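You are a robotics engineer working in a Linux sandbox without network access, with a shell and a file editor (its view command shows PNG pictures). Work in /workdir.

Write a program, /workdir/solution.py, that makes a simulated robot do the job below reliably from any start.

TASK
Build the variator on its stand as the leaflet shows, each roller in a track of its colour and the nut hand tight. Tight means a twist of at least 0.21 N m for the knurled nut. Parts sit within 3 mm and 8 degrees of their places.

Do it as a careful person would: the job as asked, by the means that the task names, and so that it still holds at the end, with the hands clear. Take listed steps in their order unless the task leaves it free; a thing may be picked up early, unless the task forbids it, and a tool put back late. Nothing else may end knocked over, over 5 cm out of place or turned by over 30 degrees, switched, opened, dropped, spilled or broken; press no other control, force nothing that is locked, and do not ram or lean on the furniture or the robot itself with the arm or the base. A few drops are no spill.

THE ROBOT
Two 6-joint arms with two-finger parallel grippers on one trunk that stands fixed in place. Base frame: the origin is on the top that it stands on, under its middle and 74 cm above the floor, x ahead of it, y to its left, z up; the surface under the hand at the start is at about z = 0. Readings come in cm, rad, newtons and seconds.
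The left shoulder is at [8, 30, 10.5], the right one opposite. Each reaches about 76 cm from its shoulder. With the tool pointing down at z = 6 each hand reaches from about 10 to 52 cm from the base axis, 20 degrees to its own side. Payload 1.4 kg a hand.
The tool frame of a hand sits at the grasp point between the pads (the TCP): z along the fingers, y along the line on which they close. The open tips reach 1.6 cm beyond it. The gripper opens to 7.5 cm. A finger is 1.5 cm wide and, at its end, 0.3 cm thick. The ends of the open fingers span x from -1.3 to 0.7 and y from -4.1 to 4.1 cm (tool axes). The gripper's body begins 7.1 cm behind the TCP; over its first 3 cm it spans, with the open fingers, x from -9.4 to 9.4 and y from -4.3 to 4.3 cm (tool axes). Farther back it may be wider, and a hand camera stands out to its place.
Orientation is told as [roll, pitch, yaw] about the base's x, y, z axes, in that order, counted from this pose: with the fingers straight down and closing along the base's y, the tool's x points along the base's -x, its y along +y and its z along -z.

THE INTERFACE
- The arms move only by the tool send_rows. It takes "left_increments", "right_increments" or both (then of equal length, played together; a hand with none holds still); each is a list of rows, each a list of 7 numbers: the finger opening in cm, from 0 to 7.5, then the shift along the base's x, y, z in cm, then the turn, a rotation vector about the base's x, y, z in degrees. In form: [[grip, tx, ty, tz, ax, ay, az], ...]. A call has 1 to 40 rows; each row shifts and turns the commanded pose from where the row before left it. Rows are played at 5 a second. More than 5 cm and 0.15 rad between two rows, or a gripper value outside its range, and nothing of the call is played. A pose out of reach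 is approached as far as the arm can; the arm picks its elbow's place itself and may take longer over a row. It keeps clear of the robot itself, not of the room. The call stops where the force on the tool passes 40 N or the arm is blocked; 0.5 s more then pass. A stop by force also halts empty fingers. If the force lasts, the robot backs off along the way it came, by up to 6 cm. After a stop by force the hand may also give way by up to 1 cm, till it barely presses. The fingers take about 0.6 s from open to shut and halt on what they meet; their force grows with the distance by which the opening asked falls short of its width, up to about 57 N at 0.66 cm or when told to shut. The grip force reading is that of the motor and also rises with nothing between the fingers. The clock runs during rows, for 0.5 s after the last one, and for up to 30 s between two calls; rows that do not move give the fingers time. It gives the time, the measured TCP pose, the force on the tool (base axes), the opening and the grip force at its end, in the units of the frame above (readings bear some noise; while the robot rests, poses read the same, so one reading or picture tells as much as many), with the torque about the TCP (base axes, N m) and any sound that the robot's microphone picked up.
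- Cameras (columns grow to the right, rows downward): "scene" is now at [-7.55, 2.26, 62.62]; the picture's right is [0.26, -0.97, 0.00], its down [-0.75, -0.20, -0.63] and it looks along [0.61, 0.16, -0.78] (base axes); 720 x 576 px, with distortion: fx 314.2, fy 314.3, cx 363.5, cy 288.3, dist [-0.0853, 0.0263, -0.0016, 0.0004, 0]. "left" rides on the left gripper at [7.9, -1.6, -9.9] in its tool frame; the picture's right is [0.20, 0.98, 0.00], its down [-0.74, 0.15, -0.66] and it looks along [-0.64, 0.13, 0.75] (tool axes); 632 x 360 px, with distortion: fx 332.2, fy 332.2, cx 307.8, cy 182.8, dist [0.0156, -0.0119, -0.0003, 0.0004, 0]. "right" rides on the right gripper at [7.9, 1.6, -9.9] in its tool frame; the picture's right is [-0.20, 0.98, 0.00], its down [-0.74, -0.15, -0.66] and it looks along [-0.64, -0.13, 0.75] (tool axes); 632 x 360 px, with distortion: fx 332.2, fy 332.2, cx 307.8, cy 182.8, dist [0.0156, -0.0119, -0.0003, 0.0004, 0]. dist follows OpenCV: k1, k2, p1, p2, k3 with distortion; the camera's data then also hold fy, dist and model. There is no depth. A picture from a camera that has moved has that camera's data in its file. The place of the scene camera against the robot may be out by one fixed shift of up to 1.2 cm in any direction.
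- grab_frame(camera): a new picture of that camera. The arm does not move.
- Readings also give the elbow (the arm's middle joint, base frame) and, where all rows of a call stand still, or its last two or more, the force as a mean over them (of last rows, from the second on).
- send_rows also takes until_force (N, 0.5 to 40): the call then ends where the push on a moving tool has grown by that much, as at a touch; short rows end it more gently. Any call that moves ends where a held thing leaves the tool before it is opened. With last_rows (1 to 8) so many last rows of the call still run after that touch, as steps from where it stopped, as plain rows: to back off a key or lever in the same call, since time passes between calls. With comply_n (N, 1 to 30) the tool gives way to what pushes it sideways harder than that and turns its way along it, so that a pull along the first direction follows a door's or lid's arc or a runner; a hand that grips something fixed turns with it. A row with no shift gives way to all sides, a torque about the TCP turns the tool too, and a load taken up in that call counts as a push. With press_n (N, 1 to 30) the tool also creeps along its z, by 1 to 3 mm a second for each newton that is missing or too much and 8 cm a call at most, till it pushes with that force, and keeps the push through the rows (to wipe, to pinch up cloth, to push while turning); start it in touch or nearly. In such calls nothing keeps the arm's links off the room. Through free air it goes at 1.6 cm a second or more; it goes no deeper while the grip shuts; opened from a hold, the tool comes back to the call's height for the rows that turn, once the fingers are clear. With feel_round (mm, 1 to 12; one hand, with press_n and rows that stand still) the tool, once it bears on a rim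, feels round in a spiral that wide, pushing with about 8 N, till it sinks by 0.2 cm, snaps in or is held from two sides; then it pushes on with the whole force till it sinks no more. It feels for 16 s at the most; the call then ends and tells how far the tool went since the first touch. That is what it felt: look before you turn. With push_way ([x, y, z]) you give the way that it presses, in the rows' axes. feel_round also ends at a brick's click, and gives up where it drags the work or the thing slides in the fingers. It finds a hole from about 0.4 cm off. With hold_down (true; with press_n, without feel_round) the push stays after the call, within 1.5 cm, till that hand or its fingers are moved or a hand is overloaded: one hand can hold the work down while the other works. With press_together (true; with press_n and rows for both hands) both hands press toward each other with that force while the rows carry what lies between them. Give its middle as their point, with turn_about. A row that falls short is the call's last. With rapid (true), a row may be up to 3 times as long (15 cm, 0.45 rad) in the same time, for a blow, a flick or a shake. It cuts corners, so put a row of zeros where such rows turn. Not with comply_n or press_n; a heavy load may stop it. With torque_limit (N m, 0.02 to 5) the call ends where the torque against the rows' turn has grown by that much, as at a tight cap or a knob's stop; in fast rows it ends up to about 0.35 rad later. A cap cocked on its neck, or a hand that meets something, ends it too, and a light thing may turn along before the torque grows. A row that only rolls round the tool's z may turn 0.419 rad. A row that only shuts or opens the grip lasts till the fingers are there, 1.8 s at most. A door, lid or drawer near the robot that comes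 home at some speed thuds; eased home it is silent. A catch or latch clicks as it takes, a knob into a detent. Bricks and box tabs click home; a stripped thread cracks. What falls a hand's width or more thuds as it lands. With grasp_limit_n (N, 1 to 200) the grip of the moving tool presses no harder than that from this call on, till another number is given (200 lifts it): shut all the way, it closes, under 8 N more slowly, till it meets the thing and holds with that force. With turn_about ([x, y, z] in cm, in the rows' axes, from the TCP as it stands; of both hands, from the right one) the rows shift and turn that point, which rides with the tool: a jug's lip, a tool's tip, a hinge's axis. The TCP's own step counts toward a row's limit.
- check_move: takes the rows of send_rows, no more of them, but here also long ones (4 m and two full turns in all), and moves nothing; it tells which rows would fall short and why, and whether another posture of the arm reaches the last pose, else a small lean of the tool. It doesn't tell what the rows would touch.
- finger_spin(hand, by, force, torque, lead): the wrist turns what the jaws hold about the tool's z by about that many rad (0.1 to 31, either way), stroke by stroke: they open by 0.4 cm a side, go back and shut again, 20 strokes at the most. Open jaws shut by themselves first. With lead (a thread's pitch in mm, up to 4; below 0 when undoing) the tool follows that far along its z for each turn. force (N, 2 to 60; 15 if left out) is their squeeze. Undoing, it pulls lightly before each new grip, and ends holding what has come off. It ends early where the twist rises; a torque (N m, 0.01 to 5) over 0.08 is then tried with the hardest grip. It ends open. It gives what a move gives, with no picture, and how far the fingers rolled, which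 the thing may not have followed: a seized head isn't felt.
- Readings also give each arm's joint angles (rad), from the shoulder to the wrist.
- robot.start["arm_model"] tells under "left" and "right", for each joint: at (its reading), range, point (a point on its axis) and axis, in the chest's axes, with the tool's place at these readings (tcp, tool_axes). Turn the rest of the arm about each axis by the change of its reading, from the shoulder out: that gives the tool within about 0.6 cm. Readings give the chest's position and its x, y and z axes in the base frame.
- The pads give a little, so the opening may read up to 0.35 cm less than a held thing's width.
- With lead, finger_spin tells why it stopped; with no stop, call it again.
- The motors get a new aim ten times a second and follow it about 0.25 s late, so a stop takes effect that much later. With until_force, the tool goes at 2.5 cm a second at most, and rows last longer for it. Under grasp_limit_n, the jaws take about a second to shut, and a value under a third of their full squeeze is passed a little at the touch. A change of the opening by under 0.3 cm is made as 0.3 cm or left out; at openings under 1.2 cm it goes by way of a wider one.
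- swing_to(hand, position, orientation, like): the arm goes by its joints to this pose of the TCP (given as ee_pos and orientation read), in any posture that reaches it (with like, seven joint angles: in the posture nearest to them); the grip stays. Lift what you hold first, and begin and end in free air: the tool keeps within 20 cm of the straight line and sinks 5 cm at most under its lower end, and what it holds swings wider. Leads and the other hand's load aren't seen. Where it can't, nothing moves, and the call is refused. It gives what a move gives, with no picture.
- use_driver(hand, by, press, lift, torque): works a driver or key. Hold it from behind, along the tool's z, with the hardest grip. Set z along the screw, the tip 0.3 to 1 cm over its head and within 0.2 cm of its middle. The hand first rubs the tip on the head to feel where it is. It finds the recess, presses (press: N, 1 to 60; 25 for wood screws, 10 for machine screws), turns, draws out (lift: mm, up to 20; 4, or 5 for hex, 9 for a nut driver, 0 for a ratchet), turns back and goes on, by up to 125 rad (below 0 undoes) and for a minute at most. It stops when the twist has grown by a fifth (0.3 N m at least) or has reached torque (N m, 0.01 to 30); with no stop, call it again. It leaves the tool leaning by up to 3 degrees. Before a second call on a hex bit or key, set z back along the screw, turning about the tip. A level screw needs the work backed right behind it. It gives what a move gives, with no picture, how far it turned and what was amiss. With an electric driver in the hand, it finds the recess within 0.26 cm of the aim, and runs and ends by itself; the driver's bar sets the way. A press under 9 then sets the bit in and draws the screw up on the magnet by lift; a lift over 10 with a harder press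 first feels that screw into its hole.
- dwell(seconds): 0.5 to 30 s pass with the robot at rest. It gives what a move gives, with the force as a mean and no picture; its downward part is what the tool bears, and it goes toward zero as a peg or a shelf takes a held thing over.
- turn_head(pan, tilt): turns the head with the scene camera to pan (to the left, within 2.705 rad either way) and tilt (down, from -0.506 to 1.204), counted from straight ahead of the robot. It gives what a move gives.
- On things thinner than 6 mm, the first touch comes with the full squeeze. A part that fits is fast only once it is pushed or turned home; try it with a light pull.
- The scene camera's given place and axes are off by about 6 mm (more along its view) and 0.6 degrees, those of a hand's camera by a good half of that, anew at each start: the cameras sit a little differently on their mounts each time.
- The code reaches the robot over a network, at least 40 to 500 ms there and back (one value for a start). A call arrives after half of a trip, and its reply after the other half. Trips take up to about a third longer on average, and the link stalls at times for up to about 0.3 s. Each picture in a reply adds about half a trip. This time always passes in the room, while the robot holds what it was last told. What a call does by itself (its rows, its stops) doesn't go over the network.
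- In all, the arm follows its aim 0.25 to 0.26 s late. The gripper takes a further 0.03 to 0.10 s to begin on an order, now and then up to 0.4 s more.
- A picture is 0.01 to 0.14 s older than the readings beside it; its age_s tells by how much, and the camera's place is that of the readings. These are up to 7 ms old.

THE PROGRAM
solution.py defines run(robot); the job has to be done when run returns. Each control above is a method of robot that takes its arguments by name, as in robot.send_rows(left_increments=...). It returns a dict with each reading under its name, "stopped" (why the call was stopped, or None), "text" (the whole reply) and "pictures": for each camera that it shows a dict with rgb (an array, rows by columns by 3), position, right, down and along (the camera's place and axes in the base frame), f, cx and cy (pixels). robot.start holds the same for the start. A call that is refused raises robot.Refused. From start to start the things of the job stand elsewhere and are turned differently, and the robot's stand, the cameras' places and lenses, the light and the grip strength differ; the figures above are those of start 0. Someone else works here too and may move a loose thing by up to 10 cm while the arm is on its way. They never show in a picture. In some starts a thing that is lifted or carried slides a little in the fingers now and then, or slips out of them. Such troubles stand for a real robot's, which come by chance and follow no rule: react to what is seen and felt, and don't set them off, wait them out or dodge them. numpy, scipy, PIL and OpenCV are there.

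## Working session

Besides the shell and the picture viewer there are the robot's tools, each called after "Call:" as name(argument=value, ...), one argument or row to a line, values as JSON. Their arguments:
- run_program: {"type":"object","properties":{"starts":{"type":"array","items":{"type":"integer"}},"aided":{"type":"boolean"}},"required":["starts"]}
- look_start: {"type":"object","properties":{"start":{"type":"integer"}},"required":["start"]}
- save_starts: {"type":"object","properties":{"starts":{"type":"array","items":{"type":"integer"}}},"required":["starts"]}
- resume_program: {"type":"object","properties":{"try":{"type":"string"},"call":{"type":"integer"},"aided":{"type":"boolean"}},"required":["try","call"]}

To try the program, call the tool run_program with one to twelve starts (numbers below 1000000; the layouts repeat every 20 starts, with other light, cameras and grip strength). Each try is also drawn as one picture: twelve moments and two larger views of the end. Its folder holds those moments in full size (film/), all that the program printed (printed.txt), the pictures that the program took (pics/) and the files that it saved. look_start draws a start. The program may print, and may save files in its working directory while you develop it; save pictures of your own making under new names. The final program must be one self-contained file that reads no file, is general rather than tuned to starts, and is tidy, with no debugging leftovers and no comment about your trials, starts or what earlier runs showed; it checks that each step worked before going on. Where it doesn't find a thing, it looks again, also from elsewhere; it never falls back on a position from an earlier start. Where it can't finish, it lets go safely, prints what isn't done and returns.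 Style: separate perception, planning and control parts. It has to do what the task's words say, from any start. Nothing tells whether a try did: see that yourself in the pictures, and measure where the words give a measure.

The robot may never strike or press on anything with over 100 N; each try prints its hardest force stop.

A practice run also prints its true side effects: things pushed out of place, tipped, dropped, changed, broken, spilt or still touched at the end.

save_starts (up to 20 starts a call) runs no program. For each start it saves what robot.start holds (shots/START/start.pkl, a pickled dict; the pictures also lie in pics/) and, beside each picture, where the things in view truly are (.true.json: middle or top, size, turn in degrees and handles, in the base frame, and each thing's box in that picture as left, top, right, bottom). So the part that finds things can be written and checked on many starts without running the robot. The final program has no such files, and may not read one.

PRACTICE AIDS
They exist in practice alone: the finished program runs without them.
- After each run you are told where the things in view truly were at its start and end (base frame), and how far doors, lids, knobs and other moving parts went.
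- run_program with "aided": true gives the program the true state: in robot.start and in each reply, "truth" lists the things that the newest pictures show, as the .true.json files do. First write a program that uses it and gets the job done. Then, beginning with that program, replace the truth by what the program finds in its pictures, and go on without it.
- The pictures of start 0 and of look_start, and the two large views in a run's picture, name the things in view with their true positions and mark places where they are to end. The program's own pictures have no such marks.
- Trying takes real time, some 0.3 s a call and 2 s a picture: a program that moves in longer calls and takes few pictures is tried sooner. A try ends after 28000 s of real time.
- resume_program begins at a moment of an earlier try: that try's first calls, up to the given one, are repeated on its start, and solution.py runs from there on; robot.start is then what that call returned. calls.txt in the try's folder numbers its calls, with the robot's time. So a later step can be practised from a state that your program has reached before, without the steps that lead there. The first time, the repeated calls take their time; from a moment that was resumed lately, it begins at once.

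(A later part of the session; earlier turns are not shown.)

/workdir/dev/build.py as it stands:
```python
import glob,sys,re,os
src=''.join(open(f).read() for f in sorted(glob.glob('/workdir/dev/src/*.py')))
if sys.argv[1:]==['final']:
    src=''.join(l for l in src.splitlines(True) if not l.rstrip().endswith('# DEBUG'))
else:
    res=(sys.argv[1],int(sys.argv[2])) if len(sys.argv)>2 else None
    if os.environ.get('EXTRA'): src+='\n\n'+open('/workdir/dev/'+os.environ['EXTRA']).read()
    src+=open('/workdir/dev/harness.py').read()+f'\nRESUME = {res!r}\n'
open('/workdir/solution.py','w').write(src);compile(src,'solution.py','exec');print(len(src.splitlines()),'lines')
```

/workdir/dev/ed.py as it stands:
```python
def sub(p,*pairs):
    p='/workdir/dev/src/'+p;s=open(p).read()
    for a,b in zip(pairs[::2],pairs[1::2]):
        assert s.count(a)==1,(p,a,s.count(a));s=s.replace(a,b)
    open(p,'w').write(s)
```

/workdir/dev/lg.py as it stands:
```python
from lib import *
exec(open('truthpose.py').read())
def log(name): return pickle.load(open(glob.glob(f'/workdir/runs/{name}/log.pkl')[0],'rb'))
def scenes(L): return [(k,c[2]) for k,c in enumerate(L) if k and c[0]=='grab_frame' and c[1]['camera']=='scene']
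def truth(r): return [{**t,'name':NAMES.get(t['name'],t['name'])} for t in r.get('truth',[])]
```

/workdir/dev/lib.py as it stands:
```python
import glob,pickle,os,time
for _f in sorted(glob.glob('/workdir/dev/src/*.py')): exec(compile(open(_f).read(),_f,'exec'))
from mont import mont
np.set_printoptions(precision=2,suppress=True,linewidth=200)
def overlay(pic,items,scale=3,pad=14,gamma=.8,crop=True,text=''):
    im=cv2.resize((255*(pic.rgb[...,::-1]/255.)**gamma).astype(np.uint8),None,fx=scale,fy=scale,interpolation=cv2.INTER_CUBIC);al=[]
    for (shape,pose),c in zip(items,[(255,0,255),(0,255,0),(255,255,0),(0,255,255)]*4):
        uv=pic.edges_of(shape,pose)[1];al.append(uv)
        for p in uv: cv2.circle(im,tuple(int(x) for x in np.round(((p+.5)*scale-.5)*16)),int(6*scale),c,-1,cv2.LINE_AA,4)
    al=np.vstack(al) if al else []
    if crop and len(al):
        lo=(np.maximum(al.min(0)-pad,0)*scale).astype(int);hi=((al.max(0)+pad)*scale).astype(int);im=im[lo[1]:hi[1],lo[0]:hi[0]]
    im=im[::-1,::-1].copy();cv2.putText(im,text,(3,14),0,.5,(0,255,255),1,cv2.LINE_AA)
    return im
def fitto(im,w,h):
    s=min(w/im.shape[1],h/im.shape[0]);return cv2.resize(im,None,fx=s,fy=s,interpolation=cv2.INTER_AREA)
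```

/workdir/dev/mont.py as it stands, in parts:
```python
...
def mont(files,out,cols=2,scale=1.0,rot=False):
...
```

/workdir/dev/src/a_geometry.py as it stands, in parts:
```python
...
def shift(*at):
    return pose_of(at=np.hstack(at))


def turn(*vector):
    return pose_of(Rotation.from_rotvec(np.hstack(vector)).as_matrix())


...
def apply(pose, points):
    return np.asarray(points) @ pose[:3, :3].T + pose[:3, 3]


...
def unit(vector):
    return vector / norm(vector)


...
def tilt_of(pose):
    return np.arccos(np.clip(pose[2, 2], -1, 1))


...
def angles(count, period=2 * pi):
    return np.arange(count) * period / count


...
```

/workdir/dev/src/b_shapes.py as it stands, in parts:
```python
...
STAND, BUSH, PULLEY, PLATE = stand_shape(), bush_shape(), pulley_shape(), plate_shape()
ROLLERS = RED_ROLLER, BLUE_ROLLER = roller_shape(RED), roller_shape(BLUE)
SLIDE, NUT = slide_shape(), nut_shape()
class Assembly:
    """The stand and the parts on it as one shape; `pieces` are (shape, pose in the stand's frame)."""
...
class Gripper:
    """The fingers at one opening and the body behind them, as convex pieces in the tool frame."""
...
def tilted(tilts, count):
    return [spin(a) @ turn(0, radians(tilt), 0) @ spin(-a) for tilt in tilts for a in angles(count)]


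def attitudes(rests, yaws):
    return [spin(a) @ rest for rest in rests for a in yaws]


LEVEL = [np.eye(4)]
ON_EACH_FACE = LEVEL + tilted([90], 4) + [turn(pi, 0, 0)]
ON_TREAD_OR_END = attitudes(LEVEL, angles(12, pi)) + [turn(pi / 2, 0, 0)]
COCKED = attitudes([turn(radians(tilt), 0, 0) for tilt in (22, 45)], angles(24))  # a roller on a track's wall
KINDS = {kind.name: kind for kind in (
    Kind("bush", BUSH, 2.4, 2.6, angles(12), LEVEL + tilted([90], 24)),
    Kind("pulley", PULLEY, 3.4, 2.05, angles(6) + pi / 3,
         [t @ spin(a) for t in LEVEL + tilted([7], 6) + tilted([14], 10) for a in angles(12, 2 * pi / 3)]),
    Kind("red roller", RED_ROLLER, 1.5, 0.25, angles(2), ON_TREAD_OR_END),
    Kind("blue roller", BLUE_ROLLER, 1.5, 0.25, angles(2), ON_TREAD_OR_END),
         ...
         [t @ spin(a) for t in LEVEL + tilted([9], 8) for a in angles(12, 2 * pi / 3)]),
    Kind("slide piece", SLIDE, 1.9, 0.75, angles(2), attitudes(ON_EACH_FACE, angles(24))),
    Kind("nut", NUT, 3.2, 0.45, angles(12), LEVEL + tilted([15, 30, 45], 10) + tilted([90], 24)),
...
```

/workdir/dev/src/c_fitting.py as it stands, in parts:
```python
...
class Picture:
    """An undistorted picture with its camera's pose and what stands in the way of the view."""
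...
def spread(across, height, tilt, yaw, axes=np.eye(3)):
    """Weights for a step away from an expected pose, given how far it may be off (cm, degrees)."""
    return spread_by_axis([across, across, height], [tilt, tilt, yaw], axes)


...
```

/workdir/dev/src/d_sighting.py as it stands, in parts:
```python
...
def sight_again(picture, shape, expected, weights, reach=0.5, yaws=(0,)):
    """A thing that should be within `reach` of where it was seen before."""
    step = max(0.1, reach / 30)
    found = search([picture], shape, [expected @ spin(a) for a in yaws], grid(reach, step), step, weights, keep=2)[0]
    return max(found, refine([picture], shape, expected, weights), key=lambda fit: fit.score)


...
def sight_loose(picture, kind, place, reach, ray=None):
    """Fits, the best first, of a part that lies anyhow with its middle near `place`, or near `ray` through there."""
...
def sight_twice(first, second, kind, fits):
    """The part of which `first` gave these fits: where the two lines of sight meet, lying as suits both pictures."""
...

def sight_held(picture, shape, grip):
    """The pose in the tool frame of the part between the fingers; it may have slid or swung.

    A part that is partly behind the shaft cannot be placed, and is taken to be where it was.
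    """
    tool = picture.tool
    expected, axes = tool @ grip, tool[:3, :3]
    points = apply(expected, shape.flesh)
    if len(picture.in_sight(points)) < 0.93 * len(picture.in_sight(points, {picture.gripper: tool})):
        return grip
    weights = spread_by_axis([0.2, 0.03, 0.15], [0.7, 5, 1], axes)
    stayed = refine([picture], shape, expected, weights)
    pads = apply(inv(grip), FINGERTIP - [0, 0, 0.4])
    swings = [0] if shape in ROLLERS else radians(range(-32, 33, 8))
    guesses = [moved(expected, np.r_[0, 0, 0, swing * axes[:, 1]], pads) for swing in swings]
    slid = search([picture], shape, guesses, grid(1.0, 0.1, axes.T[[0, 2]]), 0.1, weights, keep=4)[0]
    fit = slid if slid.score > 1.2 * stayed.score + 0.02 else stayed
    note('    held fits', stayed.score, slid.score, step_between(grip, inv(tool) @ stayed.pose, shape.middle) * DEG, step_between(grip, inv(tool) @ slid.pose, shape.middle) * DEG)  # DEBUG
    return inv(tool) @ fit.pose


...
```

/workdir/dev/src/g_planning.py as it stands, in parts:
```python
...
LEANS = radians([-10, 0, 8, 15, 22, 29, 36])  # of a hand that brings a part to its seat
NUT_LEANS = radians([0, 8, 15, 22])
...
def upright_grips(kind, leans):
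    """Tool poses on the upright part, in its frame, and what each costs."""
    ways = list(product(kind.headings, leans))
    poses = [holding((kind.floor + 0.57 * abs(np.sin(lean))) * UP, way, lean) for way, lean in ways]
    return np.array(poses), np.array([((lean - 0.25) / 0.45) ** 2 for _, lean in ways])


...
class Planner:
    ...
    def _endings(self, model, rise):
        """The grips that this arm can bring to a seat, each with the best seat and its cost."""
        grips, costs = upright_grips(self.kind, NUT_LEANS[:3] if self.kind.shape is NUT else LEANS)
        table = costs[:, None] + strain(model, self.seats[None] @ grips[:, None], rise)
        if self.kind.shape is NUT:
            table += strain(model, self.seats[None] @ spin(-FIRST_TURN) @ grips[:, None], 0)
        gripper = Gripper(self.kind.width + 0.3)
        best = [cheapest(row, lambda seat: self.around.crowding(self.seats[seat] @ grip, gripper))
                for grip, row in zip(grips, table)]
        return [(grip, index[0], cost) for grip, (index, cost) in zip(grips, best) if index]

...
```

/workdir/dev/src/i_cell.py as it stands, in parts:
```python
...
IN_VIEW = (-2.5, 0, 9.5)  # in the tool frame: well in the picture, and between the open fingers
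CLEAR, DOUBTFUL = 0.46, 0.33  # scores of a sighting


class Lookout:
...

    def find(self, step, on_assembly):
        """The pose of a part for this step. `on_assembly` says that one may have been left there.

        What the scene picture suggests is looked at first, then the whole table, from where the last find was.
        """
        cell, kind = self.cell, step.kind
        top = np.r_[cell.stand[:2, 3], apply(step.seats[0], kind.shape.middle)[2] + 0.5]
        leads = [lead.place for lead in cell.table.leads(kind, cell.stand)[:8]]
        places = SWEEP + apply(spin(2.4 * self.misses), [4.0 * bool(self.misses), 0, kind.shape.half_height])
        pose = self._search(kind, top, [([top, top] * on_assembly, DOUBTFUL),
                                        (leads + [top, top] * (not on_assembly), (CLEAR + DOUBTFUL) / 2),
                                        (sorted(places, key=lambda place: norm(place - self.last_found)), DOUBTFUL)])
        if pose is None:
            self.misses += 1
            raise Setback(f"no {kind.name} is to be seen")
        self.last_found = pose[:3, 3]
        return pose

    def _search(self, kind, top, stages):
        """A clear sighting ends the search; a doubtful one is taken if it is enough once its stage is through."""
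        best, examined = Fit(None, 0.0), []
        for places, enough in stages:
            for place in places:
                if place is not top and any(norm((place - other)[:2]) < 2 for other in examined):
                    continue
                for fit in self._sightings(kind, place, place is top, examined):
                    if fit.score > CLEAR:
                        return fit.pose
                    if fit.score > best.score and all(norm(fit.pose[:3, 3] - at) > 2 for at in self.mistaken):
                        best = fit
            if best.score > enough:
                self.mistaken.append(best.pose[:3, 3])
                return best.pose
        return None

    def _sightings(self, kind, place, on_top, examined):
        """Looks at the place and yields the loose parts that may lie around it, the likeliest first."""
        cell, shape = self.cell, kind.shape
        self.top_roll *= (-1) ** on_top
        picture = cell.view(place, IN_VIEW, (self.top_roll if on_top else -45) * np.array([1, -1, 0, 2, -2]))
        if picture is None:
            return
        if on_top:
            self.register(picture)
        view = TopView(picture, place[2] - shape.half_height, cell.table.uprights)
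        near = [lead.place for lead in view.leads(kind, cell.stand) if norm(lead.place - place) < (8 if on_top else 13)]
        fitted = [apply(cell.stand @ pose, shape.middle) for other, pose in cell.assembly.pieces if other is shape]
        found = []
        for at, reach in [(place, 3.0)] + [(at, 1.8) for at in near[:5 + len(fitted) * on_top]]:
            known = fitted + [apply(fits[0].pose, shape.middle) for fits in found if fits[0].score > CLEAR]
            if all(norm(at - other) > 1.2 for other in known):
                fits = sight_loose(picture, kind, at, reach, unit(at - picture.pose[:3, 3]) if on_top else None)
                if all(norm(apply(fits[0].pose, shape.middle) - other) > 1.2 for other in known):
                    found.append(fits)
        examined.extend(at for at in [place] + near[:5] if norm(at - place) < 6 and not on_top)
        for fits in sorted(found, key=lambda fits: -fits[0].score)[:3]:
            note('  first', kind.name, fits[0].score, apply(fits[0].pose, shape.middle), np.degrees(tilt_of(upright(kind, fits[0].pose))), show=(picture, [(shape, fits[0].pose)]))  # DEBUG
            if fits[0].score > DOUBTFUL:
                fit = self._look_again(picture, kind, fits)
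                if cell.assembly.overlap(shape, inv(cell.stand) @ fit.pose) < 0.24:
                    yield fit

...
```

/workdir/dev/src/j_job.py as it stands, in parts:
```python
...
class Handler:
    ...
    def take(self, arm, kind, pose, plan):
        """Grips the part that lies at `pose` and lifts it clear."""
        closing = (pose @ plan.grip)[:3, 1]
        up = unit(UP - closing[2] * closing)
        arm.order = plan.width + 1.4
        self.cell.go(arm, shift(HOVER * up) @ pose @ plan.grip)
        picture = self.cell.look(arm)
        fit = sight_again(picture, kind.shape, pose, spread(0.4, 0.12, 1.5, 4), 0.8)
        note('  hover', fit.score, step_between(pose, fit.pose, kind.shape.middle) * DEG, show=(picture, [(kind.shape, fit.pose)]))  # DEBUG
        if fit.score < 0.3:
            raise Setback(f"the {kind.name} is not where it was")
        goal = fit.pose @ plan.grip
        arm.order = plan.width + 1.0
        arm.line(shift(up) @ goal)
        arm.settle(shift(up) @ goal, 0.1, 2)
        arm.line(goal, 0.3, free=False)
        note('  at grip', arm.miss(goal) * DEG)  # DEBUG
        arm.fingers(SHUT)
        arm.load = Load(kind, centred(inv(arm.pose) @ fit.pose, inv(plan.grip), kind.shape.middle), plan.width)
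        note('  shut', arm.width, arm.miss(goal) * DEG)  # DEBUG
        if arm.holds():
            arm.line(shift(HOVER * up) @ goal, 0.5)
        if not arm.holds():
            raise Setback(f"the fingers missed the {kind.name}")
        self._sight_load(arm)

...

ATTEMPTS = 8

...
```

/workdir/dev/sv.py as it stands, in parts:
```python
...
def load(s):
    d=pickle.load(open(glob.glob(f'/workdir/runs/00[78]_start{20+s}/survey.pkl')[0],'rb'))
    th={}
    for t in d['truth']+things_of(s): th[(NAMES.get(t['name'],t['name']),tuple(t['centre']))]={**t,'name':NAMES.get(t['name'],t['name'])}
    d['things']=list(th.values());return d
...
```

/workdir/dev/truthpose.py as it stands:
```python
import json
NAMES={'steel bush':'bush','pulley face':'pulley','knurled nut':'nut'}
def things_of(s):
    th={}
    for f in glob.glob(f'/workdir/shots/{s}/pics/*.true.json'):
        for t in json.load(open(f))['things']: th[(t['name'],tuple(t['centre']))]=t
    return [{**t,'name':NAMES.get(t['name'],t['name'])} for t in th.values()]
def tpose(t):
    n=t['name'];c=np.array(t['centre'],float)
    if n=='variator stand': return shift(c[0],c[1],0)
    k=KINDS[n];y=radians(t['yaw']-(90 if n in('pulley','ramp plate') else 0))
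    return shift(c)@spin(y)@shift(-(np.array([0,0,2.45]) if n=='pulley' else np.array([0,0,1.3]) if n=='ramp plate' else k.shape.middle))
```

```bash
cd /workdir/dev; cp -r src src_v6; cat > /tmp/e.py <<'E'
from ed import sub
sub('b_shapes.py',
'''ON_EACH_FACE = LEVEL + tilted([90], 4) + [turn(pi, 0, 0)]
''','''ON_EACH_FACE = LEVEL + tilted([90], 4) + [turn(pi, 0, 0)]
ON_HEAD_AND_STEM = [turn(radians(tilt), 0, 0) for tilt in (-60, 60)]
''',
'''attitudes(ON_EACH_FACE, angles(24))),''','''attitudes(ON_EACH_FACE + ON_HEAD_AND_STEM, angles(24))),''')
sub('d_sighting.py',
'''def sight_held(''','''def sight_under(picture, shape, expected):
    """The part under the hand. One picture tells its height badly, so that is changed only on good evidence."""
    level, *others = (sight_again(picture, shape, shift(0, 0, height) @ expected, spread(0.4, 0.12, 1.5, 4), reach)
                      for height, reach in ((0, 0.8), (0, 1.5), (-0.45, 1.5), (0.45, 1.5)))
    other = max(others, key=lambda fit: fit.score)
    return other if other.score > level.score + 0.1 else level


def sight_held(''')
sub('j_job.py',
'''fit = sight_again(picture, kind.shape, pose, spread(0.4, 0.12, 1.5, 4), 0.8)''','''fit = sight_under(picture, kind.shape, pose)''',
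'ATTEMPTS = 8','ATTEMPTS = 10')
sub('g_planning.py',
'''        grips, costs = upright_grips(self.kind, NUT_LEANS[:3] if self.kind.shape is NUT else LEANS)
''','''        leans = {NUT: NUT_LEANS[:3], PLATE: LEANS[:-1]}.get(self.kind.shape, LEANS)
        grips, costs = upright_grips(self.kind, leans)
''')
sub('i_cell.py',
'''CLEAR, DOUBTFUL = 0.46, 0.33  # scores of a sighting
''','''CLEAR, DOUBTFUL = 0.46, 0.33  # scores of a sighting
''',
'''    def find(self, step, on_assembly):''','''    def _bars(self, kind):
        """The scores from which a sighting is doubtful and clear. Labels and glints look much like a slide."""
        if kind.shape is SLIDE:
            return max(DOUBTFUL, 0.44 - 0.04 * self.misses), 0.5
        return DOUBTFUL, CLEAR

    def find(self, step, on_assembly):''',
'''        pose = self._search(kind, top, [([top, top] * on_assembly, DOUBTFUL),
                                        (leads + [top, top] * (not on_assembly), (CLEAR + DOUBTFUL) / 2),
                                        (sorted(places, key=lambda place: norm(place - self.last_found)), DOUBTFUL)])
''','''        doubtful, clear = self._bars(kind)
        pose = self._search(kind, top, [([top, top] * on_assembly, doubtful + 0.04 * (kind.shape is SLIDE)),
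                                        (leads + [top, top] * (not on_assembly), (doubtful + clear) / 2),
                                        (sorted(places, key=lambda place: norm(place - self.last_found)), doubtful)])
''',
'''                    if fit.score > CLEAR:
                        return fit.pose''','''                    if fit.score > self._bars(kind)[1]:
                        return fit.pose''',
'''        cell, shape = self.cell, kind.shape
        self.top_roll *= (-1) ** on_top''','''        cell, shape = self.cell, kind.shape
        doubtful, clear = self._bars(kind)
        self.top_roll *= (-1) ** on_top''',
'''for fits in found if fits[0].score > CLEAR]''','''for fits in found if fits[0].score > clear]''',
'''            if fits[0].score > DOUBTFUL:
''','''            if fits[0].score > doubtful:
''')
E
python /tmp/e.py; grep -n "DOUBTFUL\|CLEAR" src/*.py; cat w13.py | head -30; cat replay.py | head -60
```

```text
src/i_cell.py:86:CLEAR, DOUBTFUL = 0.46, 0.33  # scores of a sighting
src/i_cell.py:190:        pose = self._search(kind, top, [([top, top] * on_assembly, DOUBTFUL),
src/i_cell.py:191:                                        (leads + [top, top] * (not on_assembly), (CLEAR + DOUBTFUL) / 2),
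src/i_cell.py:192:                                        (sorted(places, key=lambda place: norm(place - self.last_found)), DOUBTFUL)])
src/i_cell.py:207:                    if fit.score > CLEAR:
src/i_cell.py:230:            known = fitted + [apply(fits[0].pose, shape.middle) for fits in found if fits[0].score > CLEAR]
src/i_cell.py:238:            if fits[0].score > DOUBTFUL:
src/i_cell.py:277:        if fit.score < DOUBTFUL or step.seat_of(fit.pose) is None:
from lg import *
import copy,sys
note=lambda *a,**k:None
def SH(n): return STAND if n=='STAND' else KINDS[n].shape
def pic(d):
    p=Picture(d['data']);p.pose=d['pose'];p.gripper=Gripper(d['opening']);p.tool=d['tool'];p.asm=Assembly([(SH(n),q) for n,q in d['pieces']]);p.stand=d['stand']
    p.screens={p.gripper:d['tool'],p.asm:d['stand']};return p
for name in ('019_start51','019_start57','019_start45'):
    for call,kn,a,b,pose in pickle.load(open(f'../tmp/top_{name}.pkl','rb')):
        A,B=pic(a),pic(b);kind=KINDS[kn];sh=kind.shape
        at=apply(pose,sh.middle);st=[t for t in truth(a) if t['name']=='variator stand'][0]['centre']
        print(name,call,kn,'truth',[(np.round(np.array(t['centre'])-[*st[:2],0],1).tolist(),t['tilt']) for t in truth(a) if t['name']==kn and t['centre'][2]>4])
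        k2=copy.copy(kind)
        if sh in ROLLERS: k2.attitudes=kind.attitudes+attitudes([turn(radians(t),0,0) for t in (22,45)],angles(24))
        for k,ray in ((kind,None),(k2,None),(k2,unit(at-A.pose[:3,3]))):
            t=time.time();fits=sight_loose(A,k,at,1.8,ray);f=sight_twice(A,B,k,fits)
            ov=lambda f:A.asm.overlap(sh,inv(A.stand)@f.pose)
            print('   first %.2f ov %.2f'%(fits[0].score,ov(fits[0])),apply(inv(A.stand)@fits[0].pose,sh.middle),'twice %.2f ov %.2f'%(f.score,ov(f)),apply(f.pose,sh.middle)-[*A.stand[:2,3],0],round(np.degrees(tilt_of(f.pose))),'t %.1f'%(time.time()-t))
import sys
exec(open("/workdir/dev/lib.py").read())
exec(open('/workdir/dev/harness.py').read());OFFLINE=True
def replay(name,upto=None):
    past=pickle.load(open(glob.glob(f'/workdir/runs/{name}*/log.pkl')[0],'rb'))[:upto]
    try: _real_run(Logged(None,past))
    except EOFError as e: print(e)
def shows(idx,out='/workdir/tmp/m.png',cols=3,w=560,h=420,crop=True):
    ims=[]
    for i in idx:
        tag,p,scr,items,pose=_SHOW[i];p.pose=pose
        p.screens=scr
        ims.append(fitto(overlay(p,items,crop=crop,text=f'{i} {tag}'),w,h))
    mont(ims,out,cols)
if __name__=='__main__':
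    replay(sys.argv[1]);idx=eval('['+sys.argv[2]+']') if len(sys.argv)>2 else []
    if idx: shows(idx)Traceback (most recent call last):
  File "/tmp/e.py", line 1, in <module>
    from ed import sub
ModuleNotFoundError: No module named 'ed'
```

```bash
cd /workdir/dev; python - <<'E'
s=open('/tmp/e.py').read()
s=s.replace('''        doubtful, clear = self._bars(kind)
        pose = self._search(kind, top, [([top, top] * on_assembly, doubtful + 0.04 * (kind.shape is SLIDE)),
                                        (leads + [top, top] * (not on_assembly), (doubtful + clear) / 2),
''','''        doubtful, fair = self._bars(kind)[0], np.mean(self._bars(kind))
        pose = self._search(kind, top, [([top, top] * on_assembly, doubtful if kind.shape in ROLLERS else fair),
                                        (leads + [top, top] * (not on_assembly), fair),
''')
open('/tmp/e.py','w').write(s)
E
PYTHONPATH=. python /tmp/e.py; grep -n "DOUBTFUL\|CLEAR" src/*.py; cat w12.py; python build.py; grep -n "twice" ../runs/021_start77/notes.txt | grep -E "^\d*|\[(471|516|706|937|1003)\]" | grep -E "\[(471|516|706|937|1003)\]"
```

```text
src/i_cell.py:86:CLEAR, DOUBTFUL = 0.46, 0.33  # scores of a sighting
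src/i_cell.py:184:            return max(DOUBTFUL, 0.44 - 0.04 * self.misses), 0.5
src/i_cell.py:185:        return DOUBTFUL, CLEAR
src/i_cell.py:285:        if fit.score < DOUBTFUL or step.seat_of(fit.pose) is None:
# sightings on top, with the run's own code up to there
import sys,pickle
name=sys.argv[1];calls=eval(sys.argv[2])
G={}
exec(compile(open(f'/workdir/runs/{name}/solution.py').read(),'s','exec'),G)
G['OFFLINE']='quiet';G['note']=lambda *a,**k:None
past=pickle.load(open(f'/workdir/runs/{name}/log.pkl','rb'))[:max(calls)+2]
out=[];real=G['sight_twice']
nm=lambda s:'STAND' if s is G['STAND'] else [k for k,v in G['KINDS'].items() if v.shape is s][0]
def pack(p,k):
    asm=[(s,q) for s,q in p.screens.items() if isinstance(s,G['Assembly'])][0]
    return dict(data=past[k][2]['pictures'][past[k][1]['camera']],pose=p.pose,tool=p.screens[p.gripper],opening=p.gripper.opening,stand=asm[1],pieces=[(nm(s),q) for s,q in asm[0].pieces],truth=past[k][2]['truth'])
look=G['Arm'].look
def mylook(self):
    p=look(self);p.call=len(G['_LOG'])-1;return p
G['Arm'].look=mylook
def rec(first,second,kind,fits):
    if second.call in calls: out.append((second.call,kind.name,pack(first,first.call),pack(second,second.call),fits[0].pose))
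    return real(first,second,kind,fits)
G['sight_twice']=rec
try: G['_real_run'](G['Logged'](None,past))
except Exception as e: print(repr(e))
pickle.dump(out,open(f'/workdir/tmp/top_{name}.pkl','wb'));print(len(out))
2168 lines
361:[471]   twice slide piece 0.43 [ 33.94 -33.81   0.79] 76.23 169.41 #159 col 1.00
390:[516]   twice slide piece 0.37 [ 33.92 -33.67   0.93] 87.39 -2.07 #175 col 1.00
547:[706]   twice slide piece 0.39 [35.69 -7.59  2.12] 85.39 -39.79 #302 col 1.00
735:[937]   twice slide piece 0.41 [43.22  8.28  1.22] 78.68 42.74 #445 col 1.00
790:[1003]   twice slide piece 0.38 [43.56  8.36  1.04] 77.92 43.64 #490 col 1.00grep: warning: stray \ before d
```

```bash
cd /workdir/dev; time timeout 560 python w12.py 021_start77 "[471,516]" 2>&1 | tail -3; cat > w19.py <<'E'
from lg import *
import copy,sys
note=lambda *a,**k:None
def SH(n): return STAND if n=='STAND' else KINDS[n].shape
def pic(d):
    p=Picture(d['data']);p.pose=d['pose'];p.gripper=Gripper(d['opening']);p.tool=d['tool'];p.asm=Assembly([(SH(n),q) for n,q in d['pieces']]);p.stand=d['stand']
    p.screens={p.gripper:d['tool'],p.asm:d['stand']};return p
ims=[]
for call,kn,a,b,pose in pickle.load(open(f'../tmp/top_{sys.argv[1]}.pkl','rb')):
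    A,B=pic(a),pic(b);kind=KINDS[kn];sh=kind.shape
    at=apply(pose,sh.middle)
    print(call,kn,'truth',[(t['centre'],t['tilt'],t['yaw']) for t in truth(a) if t['name']==kn])
    t=time.time();fits=sight_loose(A,kind,at,1.8);f=sight_twice(A,B,kind,fits)
    print('   first %.2f'%(fits[0].score),'twice %.2f'%(f.score),apply(f.pose,sh.middle),round(np.degrees(tilt_of(f.pose))),'t %.1f'%(time.time()-t))
    ims+=[fitto(overlay(p,[(sh,f.pose)],crop=True,text=str(call)),400,300) for p in (A,B)]
mont(ims,'/workdir/tmp/m.png',4)
E
python w19.py 021_start77
```

```text
real	9m20.045s
user	9m17.967s
sys	0m1.919s
Traceback (most recent call last):
  File "/workdir/dev/w19.py", line 9, in <module>
    for call,kn,a,b,pose in pickle.load(open(f'../tmp/top_{sys.argv[1]}.pkl','rb')):
                                        ~~~~^^^^^^^^^^^^^^^^^^^^^^^^^^^^^^^^^^^^^^
FileNotFoundError: [Errno 2] No such file or directory: '../tmp/top_021_start77.pkl'
```

```bash
cd /workdir/dev; cat > w19.py <<'E'
from lg import *
import copy,sys
note=lambda *a,**k:None
L=log('021_start77');kind=KINDS['slide piece'];sh=kind.shape;ims=[]
old=copy.copy(kind);old.attitudes=attitudes(ON_EACH_FACE,angles(24))
for k,near in ((469,(34,-34)),(471,(34,-34)),(514,(34,-34)),(704,(35.7,-7.6)),(706,(35.7,-7.6)),(935,(43,8)),(937,(43,8)),(1003,(43,8))):
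    if L[k][0]!='grab_frame': print(k,'no');continue
    cam=L[k][1]['camera'];p=Picture(L[k][2]['pictures'][cam])
    ts=[t for t in truth(L[k][2]) if t['name']==kind.name and norm(np.array(t['centre'][:2])-near)<3]
    if not ts: print(k,'none');continue
    t=ts[0]
    out=[]
    for kk in (old,kind):
        f=sight_loose(p,kk,np.array(t['centre']),2.5,unit(np.array(t['centre'])-p.pose[:3,3]))[0] if 0 else max((sight_loose(p,kk,np.array(t['centre'])+[0,0,dz],2.5)[0] for dz in (-.6,0,.6)),key=lambda f:f.score)
        out.append((round(f.score,2),round(np.degrees(tilt_of(f.pose)))))
    print(k,t['centre'],t['tilt'],out)
    ims.append(fitto(overlay(p,[(sh,f.pose)],crop=True,text=str(k)),360,270))
mont(ims,'/workdir/tmp/m.png',4)
E
time python w19.py
```

```text
469 [33.2, -33.6, 0.9] 58 [(np.float64(0.45), 74), (np.float64(0.61), 56)]
471 [33.2, -33.6, 0.9] 58 [(np.float64(0.39), 91), (np.float64(0.55), 56)]
514 [33.2, -33.6, 0.9] 58 [(np.float64(0.44), 75), (np.float64(0.6), 56)]
704 [34.9, -7.5, 1.8] 58 [(np.float64(0.43), 83), (np.float64(0.59), 57)]
706 [34.9, -7.5, 1.8] 58 [(np.float64(0.52), 87), (np.float64(0.59), 58)]
935 [42.1, 8.0, 0.9] 58 [(np.float64(0.43), 90), (np.float64(0.53), 56)]
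937 [42.1, 8.0, 0.9] 58 [(np.float64(0.48), 81), (np.float64(0.6), 59)]
1003 [42.1, 8.0, 0.9] 58 [(np.float64(0.47), 80), (np.float64(0.55), 60)]
real	1m2.185s
user	1m1.489s
sys	0m0.570s
```

```bash
cd /workdir/dev; sed -i 's/for tilt in (-60, 60)\]/for tilt in (-58, 58)]/' src/b_shapes.py; python build.py
```

```text
2168 lines
```

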